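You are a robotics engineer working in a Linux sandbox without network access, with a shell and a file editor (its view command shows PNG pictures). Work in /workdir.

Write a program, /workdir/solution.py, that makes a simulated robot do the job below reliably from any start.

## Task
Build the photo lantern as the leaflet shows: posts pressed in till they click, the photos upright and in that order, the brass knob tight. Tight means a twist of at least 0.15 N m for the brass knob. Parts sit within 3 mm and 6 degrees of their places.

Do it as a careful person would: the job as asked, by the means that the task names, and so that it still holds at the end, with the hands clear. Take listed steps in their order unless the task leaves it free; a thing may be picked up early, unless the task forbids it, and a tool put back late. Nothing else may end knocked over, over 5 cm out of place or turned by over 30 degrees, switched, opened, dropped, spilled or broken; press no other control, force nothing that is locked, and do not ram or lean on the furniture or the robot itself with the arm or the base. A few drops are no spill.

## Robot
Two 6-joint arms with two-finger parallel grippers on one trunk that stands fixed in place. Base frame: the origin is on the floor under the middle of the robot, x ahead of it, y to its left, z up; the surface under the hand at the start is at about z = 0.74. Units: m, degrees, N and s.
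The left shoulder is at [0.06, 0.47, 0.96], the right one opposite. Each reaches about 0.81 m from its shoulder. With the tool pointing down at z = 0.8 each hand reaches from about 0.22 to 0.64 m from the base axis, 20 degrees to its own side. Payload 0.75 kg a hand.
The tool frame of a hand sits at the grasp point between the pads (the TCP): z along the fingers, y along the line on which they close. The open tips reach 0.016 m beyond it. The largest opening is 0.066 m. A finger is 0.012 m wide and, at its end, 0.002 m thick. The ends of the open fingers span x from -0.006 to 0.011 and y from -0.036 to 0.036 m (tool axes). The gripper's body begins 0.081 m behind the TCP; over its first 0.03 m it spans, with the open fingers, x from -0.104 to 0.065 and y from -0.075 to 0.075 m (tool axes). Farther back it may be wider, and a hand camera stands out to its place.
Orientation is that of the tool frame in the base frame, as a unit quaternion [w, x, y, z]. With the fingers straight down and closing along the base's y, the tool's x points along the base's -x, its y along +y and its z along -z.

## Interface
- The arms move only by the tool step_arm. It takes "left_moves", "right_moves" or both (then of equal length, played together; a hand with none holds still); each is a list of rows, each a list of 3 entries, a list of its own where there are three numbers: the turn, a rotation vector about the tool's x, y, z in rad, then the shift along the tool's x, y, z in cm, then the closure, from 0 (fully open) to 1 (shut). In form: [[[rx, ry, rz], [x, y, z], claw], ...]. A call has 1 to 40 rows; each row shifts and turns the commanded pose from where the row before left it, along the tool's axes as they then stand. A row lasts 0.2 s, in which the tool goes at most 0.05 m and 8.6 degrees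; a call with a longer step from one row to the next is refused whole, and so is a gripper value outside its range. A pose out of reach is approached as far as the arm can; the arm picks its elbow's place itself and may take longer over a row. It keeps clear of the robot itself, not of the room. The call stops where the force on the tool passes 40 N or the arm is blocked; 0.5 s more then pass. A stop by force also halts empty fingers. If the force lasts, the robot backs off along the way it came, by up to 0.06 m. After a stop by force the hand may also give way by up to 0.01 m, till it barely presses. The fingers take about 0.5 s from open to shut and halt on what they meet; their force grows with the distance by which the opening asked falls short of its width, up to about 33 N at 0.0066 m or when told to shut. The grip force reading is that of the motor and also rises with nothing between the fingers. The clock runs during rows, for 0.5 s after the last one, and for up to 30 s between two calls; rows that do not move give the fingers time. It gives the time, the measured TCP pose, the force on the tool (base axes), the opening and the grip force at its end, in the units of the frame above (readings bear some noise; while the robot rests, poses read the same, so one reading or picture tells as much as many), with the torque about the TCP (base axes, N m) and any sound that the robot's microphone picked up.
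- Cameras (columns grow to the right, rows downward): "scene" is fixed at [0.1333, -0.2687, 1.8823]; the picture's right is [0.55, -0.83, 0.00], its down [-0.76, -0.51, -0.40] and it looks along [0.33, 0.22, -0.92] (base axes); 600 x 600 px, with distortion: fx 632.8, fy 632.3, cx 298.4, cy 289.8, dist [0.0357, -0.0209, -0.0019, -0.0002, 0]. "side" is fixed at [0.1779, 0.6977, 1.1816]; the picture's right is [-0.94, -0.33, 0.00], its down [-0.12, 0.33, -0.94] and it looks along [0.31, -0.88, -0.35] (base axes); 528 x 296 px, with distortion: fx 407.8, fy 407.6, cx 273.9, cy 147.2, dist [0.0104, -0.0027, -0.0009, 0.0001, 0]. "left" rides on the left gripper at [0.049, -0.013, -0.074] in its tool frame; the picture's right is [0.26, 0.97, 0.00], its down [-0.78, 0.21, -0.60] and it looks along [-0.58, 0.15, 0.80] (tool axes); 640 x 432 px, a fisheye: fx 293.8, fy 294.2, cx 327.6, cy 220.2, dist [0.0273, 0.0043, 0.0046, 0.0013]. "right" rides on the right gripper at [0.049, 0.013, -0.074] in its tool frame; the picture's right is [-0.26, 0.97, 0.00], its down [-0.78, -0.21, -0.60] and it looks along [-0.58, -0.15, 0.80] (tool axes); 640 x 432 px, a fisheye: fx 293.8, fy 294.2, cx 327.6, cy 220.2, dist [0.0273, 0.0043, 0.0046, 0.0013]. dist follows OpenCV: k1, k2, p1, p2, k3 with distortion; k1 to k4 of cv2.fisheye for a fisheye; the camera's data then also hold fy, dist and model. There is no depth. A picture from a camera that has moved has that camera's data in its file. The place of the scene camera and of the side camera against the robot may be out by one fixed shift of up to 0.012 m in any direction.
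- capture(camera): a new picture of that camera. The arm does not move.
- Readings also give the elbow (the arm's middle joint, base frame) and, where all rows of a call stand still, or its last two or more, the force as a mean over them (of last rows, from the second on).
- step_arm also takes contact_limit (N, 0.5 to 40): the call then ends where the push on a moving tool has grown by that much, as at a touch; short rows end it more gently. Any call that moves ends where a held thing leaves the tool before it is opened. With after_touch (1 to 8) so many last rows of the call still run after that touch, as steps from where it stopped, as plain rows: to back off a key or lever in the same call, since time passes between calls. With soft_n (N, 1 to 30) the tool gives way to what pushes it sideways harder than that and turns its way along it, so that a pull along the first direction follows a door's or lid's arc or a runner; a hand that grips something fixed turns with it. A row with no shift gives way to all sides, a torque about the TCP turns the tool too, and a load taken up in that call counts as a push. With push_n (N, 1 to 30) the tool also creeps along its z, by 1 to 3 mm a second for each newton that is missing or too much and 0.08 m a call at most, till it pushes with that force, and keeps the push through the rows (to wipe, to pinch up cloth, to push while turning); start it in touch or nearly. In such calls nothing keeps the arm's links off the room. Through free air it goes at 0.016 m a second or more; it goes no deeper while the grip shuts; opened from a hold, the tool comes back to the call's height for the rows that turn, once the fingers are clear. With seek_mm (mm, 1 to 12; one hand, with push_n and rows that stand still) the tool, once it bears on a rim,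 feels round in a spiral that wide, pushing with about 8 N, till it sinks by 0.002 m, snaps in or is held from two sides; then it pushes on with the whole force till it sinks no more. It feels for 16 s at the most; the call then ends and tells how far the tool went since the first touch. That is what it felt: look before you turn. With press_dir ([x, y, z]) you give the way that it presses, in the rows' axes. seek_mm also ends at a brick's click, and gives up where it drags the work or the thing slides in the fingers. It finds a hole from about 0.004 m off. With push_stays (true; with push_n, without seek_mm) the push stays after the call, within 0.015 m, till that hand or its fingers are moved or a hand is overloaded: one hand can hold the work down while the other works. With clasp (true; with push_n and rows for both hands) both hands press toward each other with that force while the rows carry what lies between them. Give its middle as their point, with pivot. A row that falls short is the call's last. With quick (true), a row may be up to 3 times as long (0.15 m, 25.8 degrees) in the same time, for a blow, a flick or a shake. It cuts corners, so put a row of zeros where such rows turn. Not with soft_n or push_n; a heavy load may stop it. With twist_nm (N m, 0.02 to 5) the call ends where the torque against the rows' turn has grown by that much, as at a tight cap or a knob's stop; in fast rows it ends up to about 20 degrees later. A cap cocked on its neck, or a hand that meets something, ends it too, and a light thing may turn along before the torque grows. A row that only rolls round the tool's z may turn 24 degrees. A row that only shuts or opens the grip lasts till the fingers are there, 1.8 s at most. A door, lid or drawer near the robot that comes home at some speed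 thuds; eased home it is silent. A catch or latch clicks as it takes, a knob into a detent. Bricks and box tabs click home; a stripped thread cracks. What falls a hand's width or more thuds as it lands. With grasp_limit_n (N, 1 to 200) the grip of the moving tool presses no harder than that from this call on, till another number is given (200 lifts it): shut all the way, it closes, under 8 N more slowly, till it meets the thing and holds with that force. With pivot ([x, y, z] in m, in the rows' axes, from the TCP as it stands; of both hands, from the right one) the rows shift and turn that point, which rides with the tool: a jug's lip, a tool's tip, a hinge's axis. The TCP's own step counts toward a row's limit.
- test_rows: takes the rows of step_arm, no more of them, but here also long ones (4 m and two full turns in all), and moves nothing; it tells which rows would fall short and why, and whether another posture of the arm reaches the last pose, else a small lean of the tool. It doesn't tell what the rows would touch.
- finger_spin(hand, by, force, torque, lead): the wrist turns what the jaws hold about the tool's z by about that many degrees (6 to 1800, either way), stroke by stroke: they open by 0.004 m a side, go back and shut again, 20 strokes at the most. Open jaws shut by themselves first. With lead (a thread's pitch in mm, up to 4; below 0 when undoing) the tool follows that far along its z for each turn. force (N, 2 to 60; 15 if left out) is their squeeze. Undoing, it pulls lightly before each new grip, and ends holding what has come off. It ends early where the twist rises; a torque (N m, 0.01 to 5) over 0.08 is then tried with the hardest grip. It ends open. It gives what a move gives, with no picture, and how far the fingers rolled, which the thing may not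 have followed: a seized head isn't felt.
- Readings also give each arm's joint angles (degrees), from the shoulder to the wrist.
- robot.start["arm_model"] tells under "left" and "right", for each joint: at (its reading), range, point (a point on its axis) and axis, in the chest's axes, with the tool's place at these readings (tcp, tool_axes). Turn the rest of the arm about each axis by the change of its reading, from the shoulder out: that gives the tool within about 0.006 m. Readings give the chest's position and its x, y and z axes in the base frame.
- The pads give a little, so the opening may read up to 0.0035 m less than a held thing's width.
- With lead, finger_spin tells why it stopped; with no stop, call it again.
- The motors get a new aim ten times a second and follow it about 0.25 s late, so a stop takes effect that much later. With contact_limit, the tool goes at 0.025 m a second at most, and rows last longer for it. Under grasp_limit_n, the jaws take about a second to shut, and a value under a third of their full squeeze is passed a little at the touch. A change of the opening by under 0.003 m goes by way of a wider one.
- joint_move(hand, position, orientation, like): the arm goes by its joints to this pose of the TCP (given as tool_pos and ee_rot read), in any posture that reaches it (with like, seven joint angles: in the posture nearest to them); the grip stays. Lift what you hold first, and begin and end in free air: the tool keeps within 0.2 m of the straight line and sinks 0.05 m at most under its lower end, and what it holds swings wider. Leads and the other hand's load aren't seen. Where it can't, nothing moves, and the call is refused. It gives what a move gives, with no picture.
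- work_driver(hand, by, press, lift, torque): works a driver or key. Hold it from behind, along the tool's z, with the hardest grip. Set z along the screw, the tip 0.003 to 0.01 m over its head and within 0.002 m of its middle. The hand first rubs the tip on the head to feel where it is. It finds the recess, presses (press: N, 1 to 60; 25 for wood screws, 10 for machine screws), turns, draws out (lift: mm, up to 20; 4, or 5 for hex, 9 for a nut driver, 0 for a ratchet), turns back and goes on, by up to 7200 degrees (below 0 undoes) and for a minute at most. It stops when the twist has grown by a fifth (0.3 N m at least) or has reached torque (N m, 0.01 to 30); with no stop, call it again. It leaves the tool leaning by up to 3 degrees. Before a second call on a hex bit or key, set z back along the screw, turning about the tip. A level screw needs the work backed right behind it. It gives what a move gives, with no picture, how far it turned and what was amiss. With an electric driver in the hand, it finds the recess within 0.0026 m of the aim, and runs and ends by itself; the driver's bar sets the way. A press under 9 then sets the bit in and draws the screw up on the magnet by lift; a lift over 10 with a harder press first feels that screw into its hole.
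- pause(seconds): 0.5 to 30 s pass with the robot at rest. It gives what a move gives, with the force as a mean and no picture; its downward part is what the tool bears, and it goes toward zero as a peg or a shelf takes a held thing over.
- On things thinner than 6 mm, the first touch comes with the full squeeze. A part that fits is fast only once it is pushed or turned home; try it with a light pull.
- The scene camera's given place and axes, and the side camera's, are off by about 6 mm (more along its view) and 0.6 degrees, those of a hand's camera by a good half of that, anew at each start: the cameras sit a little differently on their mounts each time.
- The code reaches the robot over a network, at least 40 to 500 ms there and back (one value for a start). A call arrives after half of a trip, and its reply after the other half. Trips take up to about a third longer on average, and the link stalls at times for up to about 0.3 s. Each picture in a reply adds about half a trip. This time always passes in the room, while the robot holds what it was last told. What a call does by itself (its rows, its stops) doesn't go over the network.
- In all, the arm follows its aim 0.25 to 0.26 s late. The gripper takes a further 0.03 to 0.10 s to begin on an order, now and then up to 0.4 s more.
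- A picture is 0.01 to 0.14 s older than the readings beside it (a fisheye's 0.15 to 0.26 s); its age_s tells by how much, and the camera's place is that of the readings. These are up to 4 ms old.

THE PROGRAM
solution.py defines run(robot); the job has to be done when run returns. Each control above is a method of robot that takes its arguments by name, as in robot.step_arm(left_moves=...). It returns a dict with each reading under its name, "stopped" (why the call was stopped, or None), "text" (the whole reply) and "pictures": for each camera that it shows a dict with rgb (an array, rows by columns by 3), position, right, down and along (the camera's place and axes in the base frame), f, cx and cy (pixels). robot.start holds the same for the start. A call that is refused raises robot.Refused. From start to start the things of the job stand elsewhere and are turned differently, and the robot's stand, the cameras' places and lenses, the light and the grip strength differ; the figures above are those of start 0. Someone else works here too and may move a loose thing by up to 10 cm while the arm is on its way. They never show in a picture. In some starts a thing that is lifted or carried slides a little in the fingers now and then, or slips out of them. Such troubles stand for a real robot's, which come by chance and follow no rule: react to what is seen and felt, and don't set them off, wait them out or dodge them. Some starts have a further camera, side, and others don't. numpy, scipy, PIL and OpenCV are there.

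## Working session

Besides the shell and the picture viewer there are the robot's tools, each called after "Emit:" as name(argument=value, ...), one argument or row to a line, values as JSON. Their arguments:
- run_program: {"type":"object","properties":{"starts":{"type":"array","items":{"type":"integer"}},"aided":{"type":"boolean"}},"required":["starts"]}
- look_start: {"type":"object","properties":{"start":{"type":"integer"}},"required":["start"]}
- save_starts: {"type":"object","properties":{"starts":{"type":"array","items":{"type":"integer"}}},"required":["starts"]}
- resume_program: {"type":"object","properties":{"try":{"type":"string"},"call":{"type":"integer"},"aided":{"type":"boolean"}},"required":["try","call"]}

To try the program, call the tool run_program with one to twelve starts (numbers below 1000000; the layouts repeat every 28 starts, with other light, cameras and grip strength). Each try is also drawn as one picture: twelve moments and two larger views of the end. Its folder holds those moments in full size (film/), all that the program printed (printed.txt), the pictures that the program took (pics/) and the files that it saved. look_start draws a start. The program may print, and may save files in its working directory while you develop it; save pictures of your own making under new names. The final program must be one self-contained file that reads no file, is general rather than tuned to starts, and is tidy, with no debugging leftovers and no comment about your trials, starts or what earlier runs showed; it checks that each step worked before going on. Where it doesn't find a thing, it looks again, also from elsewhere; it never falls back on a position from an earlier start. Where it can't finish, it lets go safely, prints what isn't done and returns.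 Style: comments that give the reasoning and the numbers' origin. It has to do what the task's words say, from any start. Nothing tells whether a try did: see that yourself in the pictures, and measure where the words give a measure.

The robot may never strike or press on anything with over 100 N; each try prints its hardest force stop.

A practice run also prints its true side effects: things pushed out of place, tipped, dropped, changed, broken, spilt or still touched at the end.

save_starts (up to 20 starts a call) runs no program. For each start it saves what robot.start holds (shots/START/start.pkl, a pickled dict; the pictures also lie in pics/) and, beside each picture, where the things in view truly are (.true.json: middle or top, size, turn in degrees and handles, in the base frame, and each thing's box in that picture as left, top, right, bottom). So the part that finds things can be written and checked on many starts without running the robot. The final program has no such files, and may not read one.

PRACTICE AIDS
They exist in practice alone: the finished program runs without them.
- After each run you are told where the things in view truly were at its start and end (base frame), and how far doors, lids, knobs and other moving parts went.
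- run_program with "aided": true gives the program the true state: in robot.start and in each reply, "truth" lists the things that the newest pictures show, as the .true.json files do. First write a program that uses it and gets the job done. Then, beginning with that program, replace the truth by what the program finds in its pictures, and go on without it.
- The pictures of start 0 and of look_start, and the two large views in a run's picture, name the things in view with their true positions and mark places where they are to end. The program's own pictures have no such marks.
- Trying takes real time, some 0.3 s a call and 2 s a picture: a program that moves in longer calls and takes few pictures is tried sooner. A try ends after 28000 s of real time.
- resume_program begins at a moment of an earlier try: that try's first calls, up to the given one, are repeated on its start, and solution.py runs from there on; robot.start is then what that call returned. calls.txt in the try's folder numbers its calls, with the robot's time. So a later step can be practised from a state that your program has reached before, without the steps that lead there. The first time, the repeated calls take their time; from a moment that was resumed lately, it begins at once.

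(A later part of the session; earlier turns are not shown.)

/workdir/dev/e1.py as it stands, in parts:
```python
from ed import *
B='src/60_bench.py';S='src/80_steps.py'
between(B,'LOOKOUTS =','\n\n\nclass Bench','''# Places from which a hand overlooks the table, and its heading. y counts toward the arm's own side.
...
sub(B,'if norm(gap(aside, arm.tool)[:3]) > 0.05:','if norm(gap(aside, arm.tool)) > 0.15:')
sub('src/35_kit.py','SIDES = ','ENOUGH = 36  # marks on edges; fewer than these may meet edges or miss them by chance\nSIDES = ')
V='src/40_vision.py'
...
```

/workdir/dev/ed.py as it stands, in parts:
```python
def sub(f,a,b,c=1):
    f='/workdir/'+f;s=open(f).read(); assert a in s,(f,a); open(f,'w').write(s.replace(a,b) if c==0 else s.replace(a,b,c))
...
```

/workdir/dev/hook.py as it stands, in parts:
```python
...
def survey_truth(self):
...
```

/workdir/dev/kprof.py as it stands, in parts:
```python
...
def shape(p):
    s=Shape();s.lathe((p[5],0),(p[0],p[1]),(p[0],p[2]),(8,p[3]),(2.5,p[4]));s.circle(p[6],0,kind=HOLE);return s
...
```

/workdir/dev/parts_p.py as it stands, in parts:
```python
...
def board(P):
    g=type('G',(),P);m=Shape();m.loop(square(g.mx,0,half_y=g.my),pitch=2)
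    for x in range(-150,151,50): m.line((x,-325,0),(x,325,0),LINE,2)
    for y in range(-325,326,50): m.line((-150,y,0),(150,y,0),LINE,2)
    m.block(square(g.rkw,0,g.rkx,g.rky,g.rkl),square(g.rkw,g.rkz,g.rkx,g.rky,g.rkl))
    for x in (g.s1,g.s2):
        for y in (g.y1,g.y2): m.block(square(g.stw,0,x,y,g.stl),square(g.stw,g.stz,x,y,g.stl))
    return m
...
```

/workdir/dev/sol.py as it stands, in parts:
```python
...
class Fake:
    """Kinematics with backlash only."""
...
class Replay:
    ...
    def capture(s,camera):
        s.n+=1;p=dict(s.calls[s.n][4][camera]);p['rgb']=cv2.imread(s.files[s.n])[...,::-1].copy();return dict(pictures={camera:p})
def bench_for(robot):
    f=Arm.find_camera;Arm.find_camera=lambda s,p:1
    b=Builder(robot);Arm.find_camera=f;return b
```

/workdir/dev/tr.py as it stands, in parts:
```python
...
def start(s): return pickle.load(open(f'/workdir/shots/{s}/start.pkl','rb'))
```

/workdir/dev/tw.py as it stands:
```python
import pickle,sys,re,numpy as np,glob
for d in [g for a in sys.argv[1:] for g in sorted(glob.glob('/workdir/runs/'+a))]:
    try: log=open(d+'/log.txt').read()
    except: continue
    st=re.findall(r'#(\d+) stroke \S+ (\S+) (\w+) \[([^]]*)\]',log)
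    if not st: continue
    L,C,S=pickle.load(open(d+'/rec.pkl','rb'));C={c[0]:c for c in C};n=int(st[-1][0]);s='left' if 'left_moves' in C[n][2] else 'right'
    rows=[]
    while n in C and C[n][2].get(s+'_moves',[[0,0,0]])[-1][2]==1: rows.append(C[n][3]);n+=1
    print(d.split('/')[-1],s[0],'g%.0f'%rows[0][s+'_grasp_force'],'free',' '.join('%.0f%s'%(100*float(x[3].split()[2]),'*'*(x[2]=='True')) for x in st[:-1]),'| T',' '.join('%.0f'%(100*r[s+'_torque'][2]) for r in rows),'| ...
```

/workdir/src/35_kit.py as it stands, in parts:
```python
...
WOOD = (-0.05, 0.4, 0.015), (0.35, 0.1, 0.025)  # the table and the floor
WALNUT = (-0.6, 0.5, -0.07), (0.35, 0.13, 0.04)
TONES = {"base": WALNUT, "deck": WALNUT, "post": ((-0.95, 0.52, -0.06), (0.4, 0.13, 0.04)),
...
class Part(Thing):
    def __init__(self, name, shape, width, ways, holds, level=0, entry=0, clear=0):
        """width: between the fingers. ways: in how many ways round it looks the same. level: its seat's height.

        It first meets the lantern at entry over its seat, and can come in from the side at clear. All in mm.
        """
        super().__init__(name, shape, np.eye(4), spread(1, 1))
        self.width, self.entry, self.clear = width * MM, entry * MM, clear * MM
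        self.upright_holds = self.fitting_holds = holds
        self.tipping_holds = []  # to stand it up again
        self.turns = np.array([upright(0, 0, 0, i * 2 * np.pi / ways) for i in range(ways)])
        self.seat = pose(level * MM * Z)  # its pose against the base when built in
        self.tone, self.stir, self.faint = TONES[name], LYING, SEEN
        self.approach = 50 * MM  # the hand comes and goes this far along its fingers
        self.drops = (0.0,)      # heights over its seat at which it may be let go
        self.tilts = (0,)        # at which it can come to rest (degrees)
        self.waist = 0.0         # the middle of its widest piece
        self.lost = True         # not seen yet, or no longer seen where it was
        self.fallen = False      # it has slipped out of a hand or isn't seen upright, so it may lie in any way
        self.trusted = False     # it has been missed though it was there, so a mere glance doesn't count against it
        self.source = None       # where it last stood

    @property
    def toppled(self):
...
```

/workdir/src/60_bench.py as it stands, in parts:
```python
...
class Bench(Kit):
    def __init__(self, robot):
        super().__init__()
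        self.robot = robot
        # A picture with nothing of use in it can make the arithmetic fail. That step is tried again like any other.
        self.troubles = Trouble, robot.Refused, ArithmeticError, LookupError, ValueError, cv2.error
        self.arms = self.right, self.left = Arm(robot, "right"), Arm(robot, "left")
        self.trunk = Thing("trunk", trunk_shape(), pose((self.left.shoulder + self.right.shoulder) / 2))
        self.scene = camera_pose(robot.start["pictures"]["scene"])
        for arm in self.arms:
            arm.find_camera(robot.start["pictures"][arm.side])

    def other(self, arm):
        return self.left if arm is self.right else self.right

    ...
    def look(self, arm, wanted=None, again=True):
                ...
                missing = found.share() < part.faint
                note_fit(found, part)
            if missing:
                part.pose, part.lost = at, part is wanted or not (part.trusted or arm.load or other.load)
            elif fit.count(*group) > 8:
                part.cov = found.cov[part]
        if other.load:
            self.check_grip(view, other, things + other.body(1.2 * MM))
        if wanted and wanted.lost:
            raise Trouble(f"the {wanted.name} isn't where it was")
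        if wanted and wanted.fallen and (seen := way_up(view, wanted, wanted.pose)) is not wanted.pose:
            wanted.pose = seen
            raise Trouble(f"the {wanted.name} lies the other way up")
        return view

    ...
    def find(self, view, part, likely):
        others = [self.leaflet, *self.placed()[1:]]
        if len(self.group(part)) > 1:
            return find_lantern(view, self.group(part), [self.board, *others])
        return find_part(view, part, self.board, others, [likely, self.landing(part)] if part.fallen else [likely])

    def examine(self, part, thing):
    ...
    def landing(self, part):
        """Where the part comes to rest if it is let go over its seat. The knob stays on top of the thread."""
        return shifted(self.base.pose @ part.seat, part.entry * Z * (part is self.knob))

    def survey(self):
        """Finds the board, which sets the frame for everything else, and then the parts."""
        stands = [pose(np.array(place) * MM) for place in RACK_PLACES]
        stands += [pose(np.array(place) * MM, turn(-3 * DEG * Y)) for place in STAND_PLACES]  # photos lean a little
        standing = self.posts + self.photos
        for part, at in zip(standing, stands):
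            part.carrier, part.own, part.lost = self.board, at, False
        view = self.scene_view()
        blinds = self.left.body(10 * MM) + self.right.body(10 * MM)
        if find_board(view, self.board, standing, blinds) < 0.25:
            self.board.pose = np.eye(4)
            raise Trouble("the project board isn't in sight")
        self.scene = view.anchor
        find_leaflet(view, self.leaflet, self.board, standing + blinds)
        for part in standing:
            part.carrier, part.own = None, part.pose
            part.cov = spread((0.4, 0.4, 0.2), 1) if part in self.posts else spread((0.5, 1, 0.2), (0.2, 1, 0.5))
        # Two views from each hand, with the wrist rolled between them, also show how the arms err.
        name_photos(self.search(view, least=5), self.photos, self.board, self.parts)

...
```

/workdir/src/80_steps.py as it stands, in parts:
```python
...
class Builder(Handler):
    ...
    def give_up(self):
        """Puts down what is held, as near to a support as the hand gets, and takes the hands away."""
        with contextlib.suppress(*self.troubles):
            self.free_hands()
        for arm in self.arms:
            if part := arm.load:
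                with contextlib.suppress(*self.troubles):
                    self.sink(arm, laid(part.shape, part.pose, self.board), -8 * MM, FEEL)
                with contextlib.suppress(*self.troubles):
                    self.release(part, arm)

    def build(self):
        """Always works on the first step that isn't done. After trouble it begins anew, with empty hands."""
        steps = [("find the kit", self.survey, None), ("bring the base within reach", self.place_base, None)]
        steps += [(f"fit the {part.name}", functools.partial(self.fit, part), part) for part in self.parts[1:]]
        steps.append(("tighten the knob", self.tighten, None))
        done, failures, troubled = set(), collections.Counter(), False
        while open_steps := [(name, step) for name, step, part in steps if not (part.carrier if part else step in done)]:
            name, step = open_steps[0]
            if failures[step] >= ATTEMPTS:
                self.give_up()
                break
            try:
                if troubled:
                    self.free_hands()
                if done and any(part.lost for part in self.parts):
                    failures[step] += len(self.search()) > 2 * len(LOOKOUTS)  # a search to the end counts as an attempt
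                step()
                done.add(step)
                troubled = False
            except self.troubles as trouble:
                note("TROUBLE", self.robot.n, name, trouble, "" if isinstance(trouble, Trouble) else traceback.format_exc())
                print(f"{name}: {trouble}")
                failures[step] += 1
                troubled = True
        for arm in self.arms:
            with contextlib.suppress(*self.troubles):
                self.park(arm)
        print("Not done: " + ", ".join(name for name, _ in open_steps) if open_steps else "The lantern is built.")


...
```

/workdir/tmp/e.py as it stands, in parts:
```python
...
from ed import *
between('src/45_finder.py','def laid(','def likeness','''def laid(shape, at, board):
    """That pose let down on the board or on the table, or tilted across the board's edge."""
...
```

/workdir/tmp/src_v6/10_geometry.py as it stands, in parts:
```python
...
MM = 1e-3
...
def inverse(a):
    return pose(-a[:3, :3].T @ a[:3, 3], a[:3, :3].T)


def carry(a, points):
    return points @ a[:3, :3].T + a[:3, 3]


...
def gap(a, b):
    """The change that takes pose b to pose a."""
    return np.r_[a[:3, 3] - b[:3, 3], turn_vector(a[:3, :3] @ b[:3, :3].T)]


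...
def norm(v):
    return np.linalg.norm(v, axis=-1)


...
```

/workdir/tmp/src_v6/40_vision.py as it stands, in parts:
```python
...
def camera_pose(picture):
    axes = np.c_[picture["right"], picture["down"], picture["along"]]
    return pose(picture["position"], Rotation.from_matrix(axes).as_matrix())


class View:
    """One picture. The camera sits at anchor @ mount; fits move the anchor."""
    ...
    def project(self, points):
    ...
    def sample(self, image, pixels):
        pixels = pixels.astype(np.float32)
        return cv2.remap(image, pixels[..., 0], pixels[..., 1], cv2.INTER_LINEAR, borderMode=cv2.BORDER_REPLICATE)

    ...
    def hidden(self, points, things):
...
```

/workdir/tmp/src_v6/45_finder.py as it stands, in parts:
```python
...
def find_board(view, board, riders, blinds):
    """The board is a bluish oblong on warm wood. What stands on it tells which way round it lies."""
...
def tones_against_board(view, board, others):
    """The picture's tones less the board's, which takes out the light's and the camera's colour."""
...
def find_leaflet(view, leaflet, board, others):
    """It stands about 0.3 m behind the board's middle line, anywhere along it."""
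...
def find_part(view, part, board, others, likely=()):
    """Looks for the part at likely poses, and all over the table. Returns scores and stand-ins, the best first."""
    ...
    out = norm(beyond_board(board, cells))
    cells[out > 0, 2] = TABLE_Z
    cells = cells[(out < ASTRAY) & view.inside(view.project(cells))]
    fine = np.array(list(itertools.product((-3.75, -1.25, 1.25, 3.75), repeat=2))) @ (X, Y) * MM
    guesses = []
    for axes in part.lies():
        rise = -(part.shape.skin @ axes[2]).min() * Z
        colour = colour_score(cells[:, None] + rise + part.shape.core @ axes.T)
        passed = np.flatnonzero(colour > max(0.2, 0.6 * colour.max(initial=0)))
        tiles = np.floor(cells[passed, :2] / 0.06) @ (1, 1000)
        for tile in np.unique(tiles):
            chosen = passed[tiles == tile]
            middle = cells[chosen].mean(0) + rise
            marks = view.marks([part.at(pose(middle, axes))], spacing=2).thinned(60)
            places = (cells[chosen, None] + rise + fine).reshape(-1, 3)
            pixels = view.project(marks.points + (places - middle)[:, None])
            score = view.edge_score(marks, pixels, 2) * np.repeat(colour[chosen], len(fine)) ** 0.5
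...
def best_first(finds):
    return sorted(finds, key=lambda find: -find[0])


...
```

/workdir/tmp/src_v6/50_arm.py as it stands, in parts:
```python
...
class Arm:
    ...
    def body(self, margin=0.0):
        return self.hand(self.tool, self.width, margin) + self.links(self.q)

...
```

```bash
cd /workdir; head -8 runs/030_start45/log.txt | cut -c1-150; grep -n -E "found post|close post|pos:0.[012]" runs/030_start43/log.txt | cut -c1-200 | head; ls runs/030_start45/pics | head -5; ls dev; cat dev/show.py; cat dev/fal.py; cat dev/sol.py
```

```text
   travel right None 0 0.0 22 [0.03 0.03]
   found base 0.45 [356. 224. 764.] 0
   found deck 0.33 [551. -26. 780.] 0
   found roof 0.57 [ 342. -281.  766.] 0
   found cowl 0.44 [ 479. -396.  751.] 12
   found knob 0.37 [336. -85. 759.] 0
   found votive 0.55 [ 415. -113.  782.] 0
   travel right None 0 0.0 13 [0.03 0.03]
17:  #13 t41 look l [ 0.5  0.2 -0.5] [ 0.4 -0.1  0.1] 0.50 boa:0.37/680 pos:0.38/63 pos:0.26/42 pos:0.29/36 pos:0.39/26 POS=0.38/61 POS=0.25/49 POS=0.30/43 2.4s
23:   close post [577. -64. 810.] {np.float64(0.0): 0.4}
26:   close post [577. -64. 810.] {np.float64(0.0): 0.41}
27:   found post 0.41 [577. -64. 810.] 0
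31:   close post [ 577. -124.  810.] {np.float64(0.0): 0.44}
35:   close post [ 577. -124.  810.] {np.float64(0.0): 0.57}
36:   found post 0.57 [ 577. -124.  810.] 0
000_left.json
000_left.png
000_right.json
000_right.png
000_scene.json
an1.py
an10.py
an11.py
an12.py
an2.py
an3.py
an4.py
an5.py
an6.py
an7.py
an8.py
an9.py
ba.py
bot1.py
brief.sh
btone.py
calf.py
calls.py
cam0.py
crop.py
dry.py
dryall.sh
e1.py
ed.py
errm.py
fal.py
hook.py
kin0.py
kprof.py
kprof2.py
kprof3.py
l0.py
lay.py
lf.py
lf2.py
lib0.py
loc.py
map.py
mont.py
parts_p.py
plot.py
resume.py
sb.py
sc.py
sf.py
sh.py
show.py
sk.py
slips.py
sol.py
span.sh
st.py
sw.py
t.py
t1.py
t2.py
t3.py
tip.py
tk.py
tr.py
tw.py
v0.py
wu.py
"""show.py RUN:CALL[:before] ... -> tmp/a.png with the fitted edges drawn."""
from sol import *
import os
if os.path.exists('/workdir/tmp/a.png'): os.remove('/workdir/tmp/a.png')
ims=[];R={};args=[a for a in sys.argv[1:] if ':' in a];opt=[a for a in sys.argv[1:] if ':' not in a]
for a in args:
    run,n,*w=a.split(':');n=int(n)
    r=R[run]=R.get(run) or Replay(run);b=bench_for(r)
    n,side,before,after=min(r.looks,key=lambda l:abs(l[0]-n))
    restore(b,before if w else after);arm=getattr(b,side);r.n=n
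    v=View(r.capture(side)['pictures'][side],arm.tool,arm.mount)
    v.riders=arm.hand(np.eye(4),arm.width,.2*MM)[:2]
    th=[b.board]+[p for p in b.parts if p.pose[2,3]>.5]
    im=draw(v,th,b.other(arm).body(),spacing=1e5 if 'raw' in opt else 6)
    ims.append(im[150:750,300:1000] if 'mid' in opt else im)
cols=1 if len(ims)==1 else 2 if len(ims)<5 else 3
cv2.imwrite('/workdir/tmp/a.png',mont(ims,cols,min(1,1400/cols/ims[0].shape[1]),args))
"""fal.py RUN PART FROM TO: the finder on all pictures in that span."""
from crop import *
run,name,a,z=sys.argv[1],sys.argv[2],int(sys.argv[3]),int(sys.argv[4])
r=R[run]=Replay(run);out=[]
for n in sorted(r.files):
    if not a<=n<=z: continue
    cam=r.calls[n][2]['camera']
    b,arm,v=load('%s:%d'%(run,n-1))
    if cam=='scene':
        r.n=min(r.files)-1;v=View(r.capture('scene')['pictures']['scene'],b.scene);v.find_self([b.board],spread(8,.8));r.n=n-1;v=View(r.capture('scene')['pictures']['scene'],v.anchor)
    p=getattr(b,name);p.lost=p.fallen=True;t=time.time()
    f=b.find(v,p,np.eye(4));vis=[]
    for s,th in f:
        if s>.12 and all(norm(th.middle-m)>.04 for m,_ in vis): vis.append((th.middle,'%.2f %d,%d,%d/%d'%(s,*th.middle/MM,tilt_of(th.pose)/DEG)))
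    out.append('#%d%s %s'%(n,cam[0],' | '.join(x[1] for x in vis[:2])))
print(run[4:],name,'; '.join(out),'%.0fs'%(time.time()-t))
"""Loads the sources and the hook; a fake robot for dry runs of planning."""
import glob,sys,pickle,json,time
sys.path.insert(0,'/workdir/dev')
from mont import mont,zoom
import tr
AIDED=False
for _f in sorted(glob.glob('/workdir/src/*.py'))+['/workdir/dev/hook.py']: exec(compile(open(_f).read(),_f,'exec'))
def draw(v,things,others=(),s=2,gamma=.7,spacing=4):
    im=cv2.resize((255*(v.rgb[...,::-1]/255.)**gamma).astype(np.uint8),None,fx=s,fy=s,interpolation=cv2.INTER_CUBIC)
    m=v.marks(things,others,spacing)
    for p,w in zip(m.pixels,m.weight): cv2.circle(im,tuple(np.round(((p+.5)*s-.5)*16).astype(int)),12,(0,0,255) if w>.5 else (0,255,255),-1,cv2.LINE_AA,4)
    return im
class Fake:
    """Kinematics with backlash only."""
    class Refused(Exception): pass
    def __init__(s,n):
        s.start=tr.start(n);th,p=tr.truth(n);s.start['truth']=list(th.values());s.arms={h:Arm(s,h) for h in('left','right')};s.t=0;s.n=0
        s.q={h:a.q for h,a in s.arms.items()};s.aim={h:a.chain(a.balanced(a.q))[2] for h,a in s.arms.items()};s.w={h:.066 for h in s.arms};s.hold=0.
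    noise=0;rng=np.random.default_rng(0);nz=np.zeros(6);amp=1
    def wander(s,h,r,p):
        if s.noise and (norm(p)>.005 or norm(r)>.01*DEG):
            s.nz=.82*s.nz+.57*s.rng.normal(size=6);s.amp=np.hypot(1,norm(p)/1.15)
        return nudged(s.aim[h],s.noise*s.nz*np.r_[[.45*MM*s.amp]*3,[.11*DEG]*3])
    def reply(s):
        o=dict(t=s.t,stopped=None,text='',pictures={})
        for h,a in s.arms.items():
            T=a.chain(s.q[h])[2]
            o.update({h+'_tool_pos':T[:3,3],h+'_ee_rot':np.roll(Rotation.from_matrix(T[:3,:3]).as_quat(),1),h+'_width':s.w[h],h+'_contact_force':[0,0,0],h+'_torque':[0,0,0],h+'_joint angles':np.insert(s.q[h]*a.signs/DEG,2,0)})
        return o
    def step_arm(s,**k):
        s.n+=1
        for h,a in s.arms.items():
            for r,p,c in k.get(h+'_moves',[]):
                assert norm(r)<8.6*DEG and norm(p)<5 and 0<=c<=1
                s.aim[h]=s.aim[h]@pose(np.array(p)/100,turn(r));qc=a.joints_for(s.wander(h,r,p))[0]-(a.balanced(s.q[h])-s.q[h])*1.05;s.q[h]=np.clip(s.q[h],qc-FRICTION*1.1,qc+FRICTION*1.1);s.w[h]=max(.066*(1-c),s.hold);s.t+=.2
        s.t+=.7;return s.reply()
    def finger_spin(s,**k): return s.reply()
    def pause(s,**k): return s.reply()
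class Replay:
    class Refused(Exception): pass
    def __init__(s,run):
        s.dir='/workdir/runs/'+run;s.looks,s.calls,s.start=pickle.load(open(s.dir+'/rec.pkl','rb'));s.t=0;s.n=0;s.calls={c[0]:c for c in s.calls}
        caps=[n for n in sorted(s.calls) if s.calls[n][1]=='capture'];s.files=dict(zip(caps[::-1],sorted(glob.glob(s.dir+'/pics/*.png'),key=lambda f:-int(f.split('/')[-1].split('_')[0]))))
    def pause(s,**k):
        s.n+=1;return s.calls[s.n][3]
    def capture(s,camera):
        s.n+=1;p=dict(s.calls[s.n][4][camera]);p['rgb']=cv2.imread(s.files[s.n])[...,::-1].copy();return dict(pictures={camera:p})
def bench_for(robot):
    f=Arm.find_camera;Arm.find_camera=lambda s,p:1
    b=Builder(robot);Arm.find_camera=f;return b
```

```bash
cd /workdir; ls runs/030_start45/pics | head -12; python3 - <<'E'
import cv2,glob
f=sorted(glob.glob('/workdir/runs/030_start45/pics/*scene.png'))
im=cv2.imread(f[1]); print(f[:3],im.shape)
cv2.imwrite('/workdir/tmp/a.png',cv2.resize(im,None,fx=1.6,fy=1.6,interpolation=cv2.INTER_CUBIC))
E
sed -n 8,22p runs/030_start43/log.txt | cut -c1-220; cat dev/sf.py | head -40
```

```text
000_left.json
000_left.png
000_right.json
000_right.png
000_scene.json
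000_scene.png
000_side.json
000_side.png
003_scene.json
003_scene.png
007_right.json
007_right.png
['/workdir/runs/030_start45/pics/000_scene.png', '/workdir/runs/030_start45/pics/003_scene.png', '/workdir/runs/030_start45/pics/075_scene.png'] (600, 600, 3)
   travel right None 0 0.0 12 [0.03 0.03]
  #4 t20 look r [19.7  5.4 -3.9] [-1.5 -0.3 -0.9] 0.66  1.3s
   found knob 0.08 [ 874. -365.  750.] 0
   travel left None 0 0.0 13 [0.03 0.03]
  #7 t27 look l [25.   5.8  0.4] [ 0.5 -2.8 -0.4] 0.53  1.5s
   found knob 0.32 [335.  69. 759.] 0
   travel right None 0 0.0 15 [0.03 0.03]
  #10 t34 look r [ 4.4 -0.2  4. ] [-0.1  0.6  0. ] 0.57 pos:0.37/52 POS=0.41/52 1.7s
   travel left None 0 0.0 15 [0.03 0.03]
  #13 t41 look l [ 0.5  0.2 -0.5] [ 0.4 -0.1  0.1] 0.50 boa:0.37/680 pos:0.38/63 pos:0.26/42 pos:0.29/36 pos:0.39/26 POS=0.38/61 POS=0.25/49 POS=0.30/43 2.4s
   travel right None 0 0.0 16 [0.03 0.03]
   travel left None 0 0.0 16 [0.03 0.03]
   close up 28.4 ('right', array([511., -78., 898.]), np.float64(19.3))
   travel right None 0 0.0 28 [0.03 0.03]
  #19 t63 look r [ 0.2 -1.2 -0.1] [-0.   0.3 -0. ] 0.72  1.1s
from sol import *
for s in map(int,sys.argv[1:]) if sys.argv[1:] else range(40):
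    r=Fake(s);b=bench_for(r);survey_truth(b);true=b.board.pose;T={p:p.pose for p in b.parts}
    fixed=b.posts+b.photos
    for p in fixed: at=p.pose;p.carrier=b.board;p.pose=at
    p=r.start['pictures']['scene'];v=View(p,camera_pose(p));blinds=b.left.body(.01)+b.right.body(.01)
    t0=time.time();sh=find_board(v,b.board,fixed,blinds);back=true@inverse(b.board.pose)
    ls=find_leaflet(v,b.leaflet,b.board,fixed+blinds)
    o='%2d %.2f'%(s,sh);others=fixed+blinds+[b.leaflet]
    for t in [b.base,b.deck,b.roof,b.cowl,b.knob,b.votive]:
        sc,at=(find_part(v,t,b.board,others,[np.eye(4)]))[0];at=at.pose
        e=norm(gap(back@at,T[t])[:2])/MM if at is not None else 999
        hid=v.hidden(carry(inverse(back)@T[t],t.shape.core),blinds).mean()
        o+=' | %s %.2f %3.0f%s'%(t.name[:2],sc,e,'H' if hid>.3 else '!' if e>12 else ' ')
        if e<12: t.pose=at;others.append(t)
    o+=' 2nd '+' '.join('%.2f'%find_part(v,t,b.board,others,[np.eye(4)])[0][0] for t in [b.roof,b.cowl,b.knob,b.votive])
    print(o,'%.0fs'%(time.time()-t0),flush=True)
```

View /workdir/tmp/a.png

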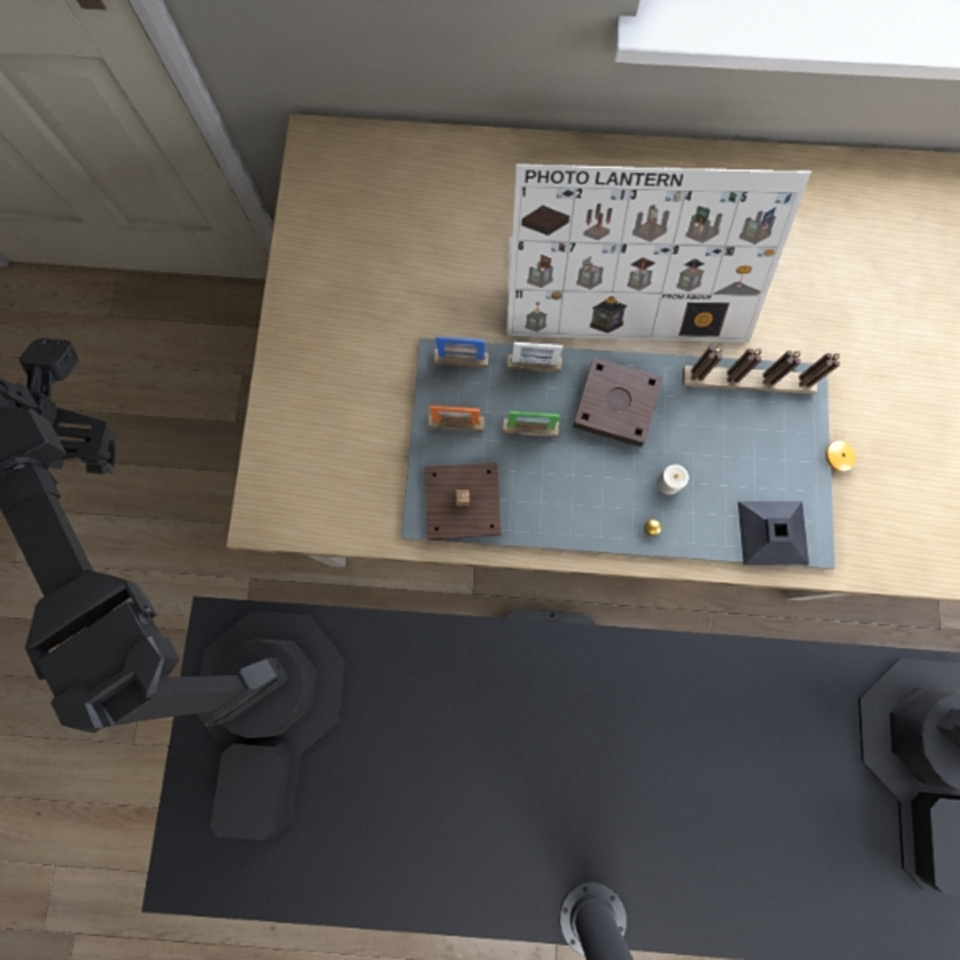

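```bash
cd /workdir; grep -h "left the tool" runs/0[0-2][0-9]*/printed.txt runs/030*/printed.txt 2>/dev/null | cut -d: -f1 | sort | uniq -c; ls runs | grep -c start; ls shots | wc -l; du -sh shots runs pics; df -h /workdir | tail -1; cat dev/tr.py
```

```text
      2 <run_path>.Trouble
      4 fit the cowl
      8 fit the knob
      1 fit the orange photo
      1 fit the post
      1 fit the roof
      1 fit the votive
97
40
184M	shots
3.9G	runs
4.0K	pics
/dev/vda        252G  5.5G   76G   7% /
import json,glob,pickle
def truth(s):
    th={}
    posts=set()
    for f in glob.glob(f'/workdir/shots/{s}/pics/*.true.json'):
        for t in json.load(open(f))['things']:
            if t['name']=='grooved post': posts.add((*t['centre'],t['yaw']))
            else: th[t['name']]=t
    return th,sorted(posts)
def start(s): return pickle.load(open(f'/workdir/shots/{s}/start.pkl','rb'))
```

Emit:
save_starts(
  starts=[100,101,102,103,104,105,106,107,108,109,110,111,112,113,114,115,116,117,118,119],
)

```text
shots/100: start.pkl, pics/000_scene.true.json, pics/000_right.true.json, pics/000_left.true.json, pics/000_side.true.json
shots/101: start.pkl, pics/000_scene.true.json, pics/000_right.true.json, pics/000_left.true.json, pics/000_side.true.json
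shots/102: start.pkl, pics/000_scene.true.json, pics/000_right.true.json, pics/000_left.true.json, pics/000_side.true.json
shots/103: start.pkl, pics/000_scene.true.json, pics/000_right.true.json, pics/000_left.true.json, pics/000_side.true.json
shots/104: start.pkl, pics/000_scene.true.json, pics/000_right.true.json, pics/000_left.true.json, pics/000_side.true.json
shots/105: start.pkl, pics/000_scene.true.json, pics/000_right.true.json, pics/000_left.true.json, pics/000_side.true.json
shots/106: start.pkl, pics/000_scene.true.json, pics/000_right.true.json, pics/000_left.true.json, pics/000_side.true.json
shots/107: start.pkl, pics/000_scene.true.json, pics/000_right.true.json, pics/000_left.true.json, pics/000_side.true.json
shots/108: start.pkl, pics/000_scene.true.json, pics/000_right.true.json, pics/000_left.true.json, pics/000_side.true.json
shots/109: start.pkl, pics/000_scene.true.json, pics/000_right.true.json, pics/000_left.true.json, pics/000_side.true.json
shots/110: start.pkl, pics/000_scene.true.json, pics/000_right.true.json, pics/000_left.true.json, pics/000_side.true.json
shots/111: start.pkl, pics/000_scene.true.json, pics/000_right.true.json, pics/000_left.true.json, pics/000_side.true.json
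shots/112: start.pkl, pics/000_scene.true.json, pics/000_right.true.json, pics/000_left.true.json, pics/000_side.true.json
shots/113: start.pkl, pics/000_scene.true.json, pics/000_right.true.json, pics/000_left.true.json, pics/000_side.true.json
shots/114: start.pkl, pics/000_scene.true.json, pics/000_right.true.json, pics/000_left.true.json, pics/000_side.true.json
shots/115: start.pkl, pics/000_scene.true.json, pics/000_right.true.json, pics/000_left.true.json, pics/000_side.true.json
shots/116: start.pkl, pics/000_scene.true.json, pics/000_right.true.json, pics/000_left.true.json, pics/000_side.true.json
shots/117: start.pkl, pics/000_scene.true.json, pics/000_right.true.json, pics/000_left.true.json, pics/000_side.true.json
shots/118: start.pkl, pics/000_scene.true.json, pics/000_right.true.json, pics/000_left.true.json, pics/000_side.true.json
shots/119: start.pkl, pics/000_scene.true.json, pics/000_right.true.json, pics/000_left.true.json, pics/000_side.true.json
```

Emit:
save_starts(
  starts=[120,121,122,123,124,125,126,127,128,129,130,131,132,133,134,135,136,137,138,139],
)

```text
shots/120: start.pkl, pics/000_scene.true.json, pics/000_right.true.json, pics/000_left.true.json, pics/000_side.true.json
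shots/121: start.pkl, pics/000_scene.true.json, pics/000_right.true.json, pics/000_left.true.json, pics/000_side.true.json
shots/122: start.pkl, pics/000_scene.true.json, pics/000_right.true.json, pics/000_left.true.json, pics/000_side.true.json
shots/123: start.pkl, pics/000_scene.true.json, pics/000_right.true.json, pics/000_left.true.json, pics/000_side.true.json
shots/124: start.pkl, pics/000_scene.true.json, pics/000_right.true.json, pics/000_left.true.json, pics/000_side.true.json
shots/125: start.pkl, pics/000_scene.true.json, pics/000_right.true.json, pics/000_left.true.json, pics/000_side.true.json
shots/126: start.pkl, pics/000_scene.true.json, pics/000_right.true.json, pics/000_left.true.json, pics/000_side.true.json
shots/127: start.pkl, pics/000_scene.true.json, pics/000_right.true.json, pics/000_left.true.json, pics/000_side.true.json
shots/128: start.pkl, pics/000_scene.true.json, pics/000_right.true.json, pics/000_left.true.json, pics/000_side.true.json
shots/129: start.pkl, pics/000_scene.true.json, pics/000_right.true.json, pics/000_left.true.json, pics/000_side.true.json
shots/130: start.pkl, pics/000_scene.true.json, pics/000_right.true.json, pics/000_left.true.json, pics/000_side.true.json
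shots/131: start.pkl, pics/000_scene.true.json, pics/000_right.true.json, pics/000_left.true.json, pics/000_side.true.json
shots/132: start.pkl, pics/000_scene.true.json, pics/000_right.true.json, pics/000_left.true.json, pics/000_side.true.json
shots/133: start.pkl, pics/000_scene.true.json, pics/000_right.true.json, pics/000_left.true.json, pics/000_side.true.json
shots/134: start.pkl, pics/000_scene.true.json, pics/000_right.true.json, pics/000_left.true.json, pics/000_side.true.json
shots/135: start.pkl, pics/000_scene.true.json, pics/000_right.true.json, pics/000_left.true.json, pics/000_side.true.json
shots/136: start.pkl, pics/000_scene.true.json, pics/000_right.true.json, pics/000_left.true.json, pics/000_side.true.json
shots/137: start.pkl, pics/000_scene.true.json, pics/000_right.true.json, pics/000_left.true.json, pics/000_side.true.json
shots/138: start.pkl, pics/000_scene.true.json, pics/000_right.true.json, pics/000_left.true.json, pics/000_side.true.json
shots/139: start.pkl, pics/000_scene.true.json, pics/000_right.true.json, pics/000_left.true.json, pics/000_side.true.json
```

```bash
cd /workdir/dev; cat > bd.py <<'E'
"""bd.py N...: edge share and colour odds of base and deck at their own and at each other's place (start scene picture)."""
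from sol import *
for s in sys.argv[1:]:
    if s.isdigit():
        r=Fake(int(s));b=bench_for(r);survey_truth(b);p=r.start['pictures']['scene']
    else:
        R=Replay(s);r=Fake(int(s.split('start')[1])%28);b=bench_for(r);survey_truth(b);R.n=min(R.files)-1;p=R.capture('scene')['pictures']['scene']
    true=b.board.pose;T={p:p.pose for p in b.parts}
    fixed=b.posts+b.photos
    for q in fixed: at=q.pose;q.carrier=b.board;q.pose=at
    v=View(p,camera_pose(p));blinds=b.left.body(.01)+b.right.body(.01) if s.isdigit() else []
    sh=find_board(v,b.board,fixed,blinds);back=true@inverse(b.board.pose)
    find_leaflet(v,b.leaflet,b.board,fixed+blinds)
    o='%s %.2f'%(s[-3:],sh);others=fixed+blinds+[b.leaflet]
    col=tones_against_board(v,b.board,others)
    for place in (b.base,b.deck):
        pts=carry(inverse(back)@T[place],place.shape.core)
        hid=v.hidden(pts,blinds).mean()
        o+=' | at %s%s %s'%(place.name[0],'H' if hid>.3 else '',np.median(v.sample(col,v.project(pts)[None])[0],0).round(2))
        for t in (b.base,b.deck):
            if not hasattr(t,'F'): t.F=find_part(v,t,b.board,others,[np.eye(4)])
            f=[(sc,th) for sc,th in t.F if norm(gap(back@th.pose,T[place])[:2])<.025]
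            o+=' %s %s'%(t.name[0],'%.2f*%.2f'%(f[0][0]/f[0][1].odds,f[0][1].odds) if f else '-')
    print(o.replace('0.','.').replace('  ',' '),flush=True)
E
export OMP_NUM_THREADS=1; (python3 bd.py 030_start45 $(seq 100 113) > ../tmp/b0.txt 2>&1 & python3 bd.py $(seq 114 127) > ../tmp/b1.txt 2>&1; wait); cat ../tmp/b0.txt ../tmp/b1.txt
```

```text
t45 .51 | at b [-.11 .27 -.08] b - d - | at d [-.49 .45 -.08] b .48*.95 d .62*.89
100 .49 | at bH [-.68 .06 -.04] b - d - | at d [-.66 .57 -.07] b .42*.92 d .59*.89
101 .48 | at b [-.34 .39 -.08] b .71*.89 d .47*.88 | at dH [-.77 .34 -.06] b .46*.74 d .52*.68
102 .48 | at b [-.34 .43 -.08] b .71*.93 d .52*.92 | at d [-.56 .53 -.08] b .43*.94 d .64*.90
103 .52 | at bH [-.31 .09 -.05] b - d - | at dH [-.48 .35 -.05] b .35*.57 d .59*.62
104 .47 | at b [-.46 .49 -.08] b .65*.94 d .45*.94 | at d [-.71 .58 -.07] b .33*.86 d .57*.86
105 .49 | at b [-.28 .37 -.08] b .70*.84 d .49*.84 | at d [-.61 .51 -.08] b .26*.96 d .61*.90
106 .51 | at b [-.25 .32 -.08] b .71*.77 d .47*.74 | at d [-.65 .51 -.08] b .38*.93 d .62*.89
107 .53 | at b [-.55 .53 -.08] b .71*.97 d .46*.96 | at d [-.7  .57 -.07] b .38*.89 d .67*.86
108 .53 | at b [-.42 .46 -.08] b .62*.95 d .50*.93 | at dH [-.68 .54 -.07] b .42*.72 d .48*.75
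109 .47 | at b [-.32 .38 -.08] b .67*.88 d .43*.86 | at dH [-.69 .58 -.07] b .37*.77 d .55*.79
110 .51 | at b [-.33 .38 -.09] b .71*.86 d .49*.85 | at d [-.63 .55 -.08] b .38*.83 d .60*.81
111 .54 | at b [-.32 .41 -.08] b .74*.90 d .48*.88 | at d [-.63 .54 -.07] b .45*.87 d .63*.86
112 .50 | at b [-.25 .29 -.08] b .71*.75 d .48*.72 | at dH [-.55 .4 -.07] b .42*.61 d -
113 .49 | at b [-.36 .38 -.09] b .71*.88 d .48*.87 | at d [-.67 .57 -.08] b .40*.91 d .64*.87
114 .47 | at b [-.16 .36 -.08] b .70*.81 d .43*.78 | at d [-.4  .51 -.08] b .38*.94 d .60*.88
115 .47 | at b [-.37 .45 -.08] b .72*.93 d .47*.93 | at d [-.55 .56 -.07] b .40*.93 d .64*.89
116 .49 | at b [-.12 .31 -.08] b .74*.69 d .48*.69 | at dH [-.35 .34 -.07] b .36*.69 d .58*.67
117 .53 | at b [-.55 .44 -.08] b .67*.92 d .42*.94 | at dH [-.79 .52 -.07] b - d .50*.72
118 .51 | at b [-.39 .49 -.08] b .70*.96 d .52*.94 | at d [-.6  .58 -.07] b .39*.90 d .67*.88
119 .55 | at bH [-.66 .08 -.05] b - d - | at d [-.7  .58 -.07] b .52*.90 d .66*.87
120 .45 | at b [-.47 .51 -.08] b .66*.95 d .46*.96 | at d [-.65 .6 -.07] b .34*.88 d .60*.87
121 .51 | at b [-.45 .47 -.08] b .71*.95 d .48*.95 | at d [-.61 .57 -.07] b .37*.89 d .66*.89
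122 .46 | at b [-.32 .45 -.09] b .67*.91 d .45*.88 | at dH [-.52 .52 -.07] b .35*.89 d .64*.81
123 .51 | at b [-.38 .43 -.09] b .66*.93 d .47*.93 | at dH [-.64 .4 -.05] b - d -
124 .49 | at b [-.45 .49 -.08] b .69*.95 d .49*.96 | at d [-.67 .6 -.07] b .32*.87 d .61*.86
125 .51 | at b [-.42 .47 -.08] b .64*.96 d .46*.94 | at d [-.57 .55 -.08] b .43*.93 d .59*.89
126 .51 | at bH [-.35 .34 -.08] b .68*.73 d .55*.74 | at dH [-1.05 .19 -.04] b - d -
127 .52 | at b [-.02 .27 -.07] b .75*.64 d .49*.60 | at dH [-.45 .46 -.07] b - d .60*.53
```

```bash
cd /workdir; python3 dev/tw.py '030*' | cut -c1-700; grep -E "stroke|TROUBLE" runs/030_start41/log.txt | cut -c1-90 | sed 's/  */ /g' | tr '\n' ';' | cut -c1-1800
```

```text
030_start28 r g27 free 6 5 4 1 5 3 16 | T -7 12 15 16 22 23 21 24 24 27 18 16 16 18 22 21 26 24 20 15 16 21 22 20 24 28 | dq 6.7 6.6 6.3 6.6 6.3 6.2 6.4 6.1 6.0 6.4 6.6 6.5 6.4 6.1 6.4 6.0 6.0 5.8 6.3 6.1 5.9 5.7 6.0 5.8 5.4 | w 9 9 9 9 9 9 9 9 9 9 12 9 6 6 6 6 9 12 12 9 6 6 6 6 9 9
030_start31 r g33 free -1 5 5 0 1 6 15 | T -14 9 17 17 22 22 18 22 16 25 27 29 18 14 8 20 22 15 23 19 20 15 3 16 22 15 | dq 6.4 6.3 6.1 6.3 6.0 6.5 6.2 6.6 6.0 6.1 6.0 6.0 6.4 6.6 6.2 6.0 6.2 6.0 5.7 5.5 6.2 6.3 5.9 5.5 5.6 | w 3 3 3 3 3 3 3 3 3 7 7 11 11 11 7 3 3 3 7 11 11 11 7 3 3 3
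030_start33 r g33 free 2 6 1 4 3 2 0 | T -16 14 12 15 13 16 21 22 26 29 26 | dq 6.9 6.9 6.8 6.7 6.5 6.4 5.8 6.0 5.9 6.0 | w 6 6 6 6 6 6 6 6 6 6 6
030_start34 l g34 free 4 3 4 1 2 5 14 | T -15 14 15 16 22 26 22 27 24 31 | dq 5.9 5.5 5.8 5.6 5.5 5.4 5.3 5.4 5.2 | w 8 8 8 8 8 8 8 8 8 8
030_start36 r g31 free 5 4 1 0 3 4 -9* | T -2 21 29 20 15 13 20 29 17 25 23 16 9 20 22 18 28 | dq 6.8 6.8 6.9 7.2 7.5 7.0 7.1 7.0 6.7 6.8 7.2 7.3 6.8 6.7 6.8 6.5 | w 9 9 9 9 12 9 6 6 6 9 12 12 9 6 6 6 9
030_start41 l g22 free 1 2 3 -1 4 6 -10* -5* -2* 2* -5* -18* -6* 0* -11* | T -6 20 10 11 20 14 21 17 10 3 15 16 10 22 13 10 6 22 19 17 19 15 8 13 | dq 6.7 7.1 7.0 6.6 7.1 7.0 6.7 7.1 7.4 6.9 6.6 7.2 6.7 6.6 7.0 7.1 6.7 6.5 6.4 6.1 6.4 6.5 6.7 | w 10 14 14 10 6 6 10 10 14 10 6 10 6 10 14 14 10 6 10 6 10 14 14 10
TROUBLE 617 fit the knob stopped in row 10 (left hand): the held thing left the tool; the ; #633 stroke 5.2 139 False [0.05 0.08 0.01] [ 4.6 -5.9 2.3]; #643 stroke 4.4 139 False [-0.05 0. 0.02] [ 1.7 -3.1 -0.9]; #654 stroke 3.7 139 False [0.11 0. 0.03] [ 3. -2.7 0.5]; #662 stroke 2.9 139 False [ 0.11 0.01 -0.01] [ 1.6 -3.5 0.5]; #670 stroke 2.1 139 False [ 0.01 -0.03 0.04] [ 2.5 -3.2 0.7]; #678 stroke 1.3 139 False [ 0.16 -0.02 0.06] [ 3.5 -3.5 0.4]; #685 stroke 0.7 83 True [-0.1 -0.09 -0.1 ] [-1.5 0.8 0.2]; #710 stroke 0.7 -139 True [ 0.06 0.01 -0.05] [-0.9 1.7 -0.3]; #741 stroke 0.7 -139 True [ 0.02 0.02 -0.02] [-0.4 0.7 0.3]; #773 stroke 0.7 -137 True [0.02 0.02 0.02] [-0.2 0.7 -0.5]; #802 stroke 0.7 -131 True [-0.01 0.06 -0.05] [0. 1.5 0.2]; #834 stroke 0.6 -123 True [ 0.08 0.04 -0.18] [ 2.4 -3.4 5.6];TROUBLE 867 tighten the knob the knob doesn't come tight ; #880 stroke 0.6 -138 True [-0.07 -0.02 -0.06] [-0.5 2. -0.1]; #909 stroke 0.6 -138 True [0.01 0.01 0. ] [-0.3 0.5 0.3]; #939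 stroke 0.5 -94 True [-0.01 -0.04 -0.11] [-0.5 0.4 0. ]; #970 stroke 0.5 -133 True [-0.01 -0.06 -0.06] [-1.1 0.9 -0.4];
```

```bash
cd /workdir/dev; python3 - <<'E'
from ed import *
K,B,S,F='src/35_kit.py','src/60_bench.py','src/80_steps.py','src/45_finder.py'
sub(K,'WALNUT = (-0.6, 0.5, -0.07), (0.35, 0.13, 0.04)','WALNUT = (-0.45, 0.45, -0.075), (0.4, 0.15, 0.035)')
sub(K,'''        self.source = None       # where it last stood
''','''        self.source = None       # where it last stood
        self.mirages = []        # places where it seems to be from afar, but was missed more than once from close by
''')
sub(F,'max(0.2, 0.6 * colour.max(initial=0))','max(0.2, 0.5 * colour.max(initial=0))')
sub(B,'''        # A picture with nothing of use in it can make the arithmetic fail. That step is tried again like any other.
        self.troubles = Trouble, robot.Refused, ArithmeticError, LookupError, ValueError, cv2.error
''','')
sub(B,'''        if wanted and wanted.lost:
''','''        if wanted and wanted.lost:
            wanted.mirages += [wanted.middle] if wanted.trusted else []
''')
sub(B,'''        return find_part(view, part, self.board, others, [likely, self.landing(part)] if part.fallen else [likely])
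''','''        finds = find_part(view, part, self.board, others, [likely, self.landing(part)] if part.fallen else [likely])
        # Base and deck are both walnut squares. Each meets about 0.45 of the other's edges, and 0.65 of its own.
        twin = {self.base: self.deck, self.deck: self.base}.get(part)
        rivals = find_part(view, twin, self.board, others) if twin and twin.lost else []

        def discounted(score, thing):
            taken = part.mirages + [rival.middle for better, rival in rivals if better > score]
            return score / 2 if any(norm(thing.middle - at) < 35 * MM for at in taken) else score

        return best_first([(discounted(*find), find[1]) for find in finds])
''')
sub(B,'''            part.carrier, part.own = None, part.pose
''','''            part.carrier, part.own, part.source = None, part.pose, part.pose
''')
sub(S,'*self.troubles','Exception',0)
sub(S,'''            except self.troubles as trouble:
''','''            except Exception as trouble:  # also a refused call, or sums that fail on a picture with nothing in it
''')
E
grep -n "troubles" ../src/*; grep -n -B2 -A32 "^class Thing" ../src/20_shape.py
```

```text
136-
137-
138:class Thing:
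139-    """A shape at a pose, with the covariance of that pose. It may ride on another thing, its carrier."""
140-
141-    def __init__(self, name, shape, at, cov=None, margin=-0.3 * MM):
142-        self.name, self.shape, self.own, self.cov, self.carrier = name, shape, at, cov, None
143-        self.margin = margin  # below zero, so that a solid doesn't hide the edges on its own skin
144-
145-    @property
146-    def pose(self):
147-        return self.carrier.pose @ self.own if self.carrier else self.own
148-
149-    @pose.setter
150-    def pose(self, at):
151-        self.own = inverse(self.carrier.pose) @ at if self.carrier else at
152-
153-    @property
154-    def middle(self):
155-        return carry(self.pose, sum(self.shape.box) / 2)
156-
157-    @property
158-    def radius(self):
159-        return norm(self.shape.box[1] - self.shape.box[0]) / 2
160-
161-    def at(self, other_pose, margin=None):
162-        """A stand-in for this thing at another pose."""
163-        return Thing(self.name, self.shape, other_pose, self.cov, self.margin if margin is None else margin)
164-
165-    def overlaps(self, other):
166-        return other.shape.clearance(carry(inverse(other.pose) @ self.pose, self.shape.core), 0) < 0
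167-
168-    def distance(self, other, enough):
169-        """How far the two are apart (below zero if they overlap), counted up to enough."""
170-        if norm(self.middle - other.middle) > self.radius + other.radius + enough:
```

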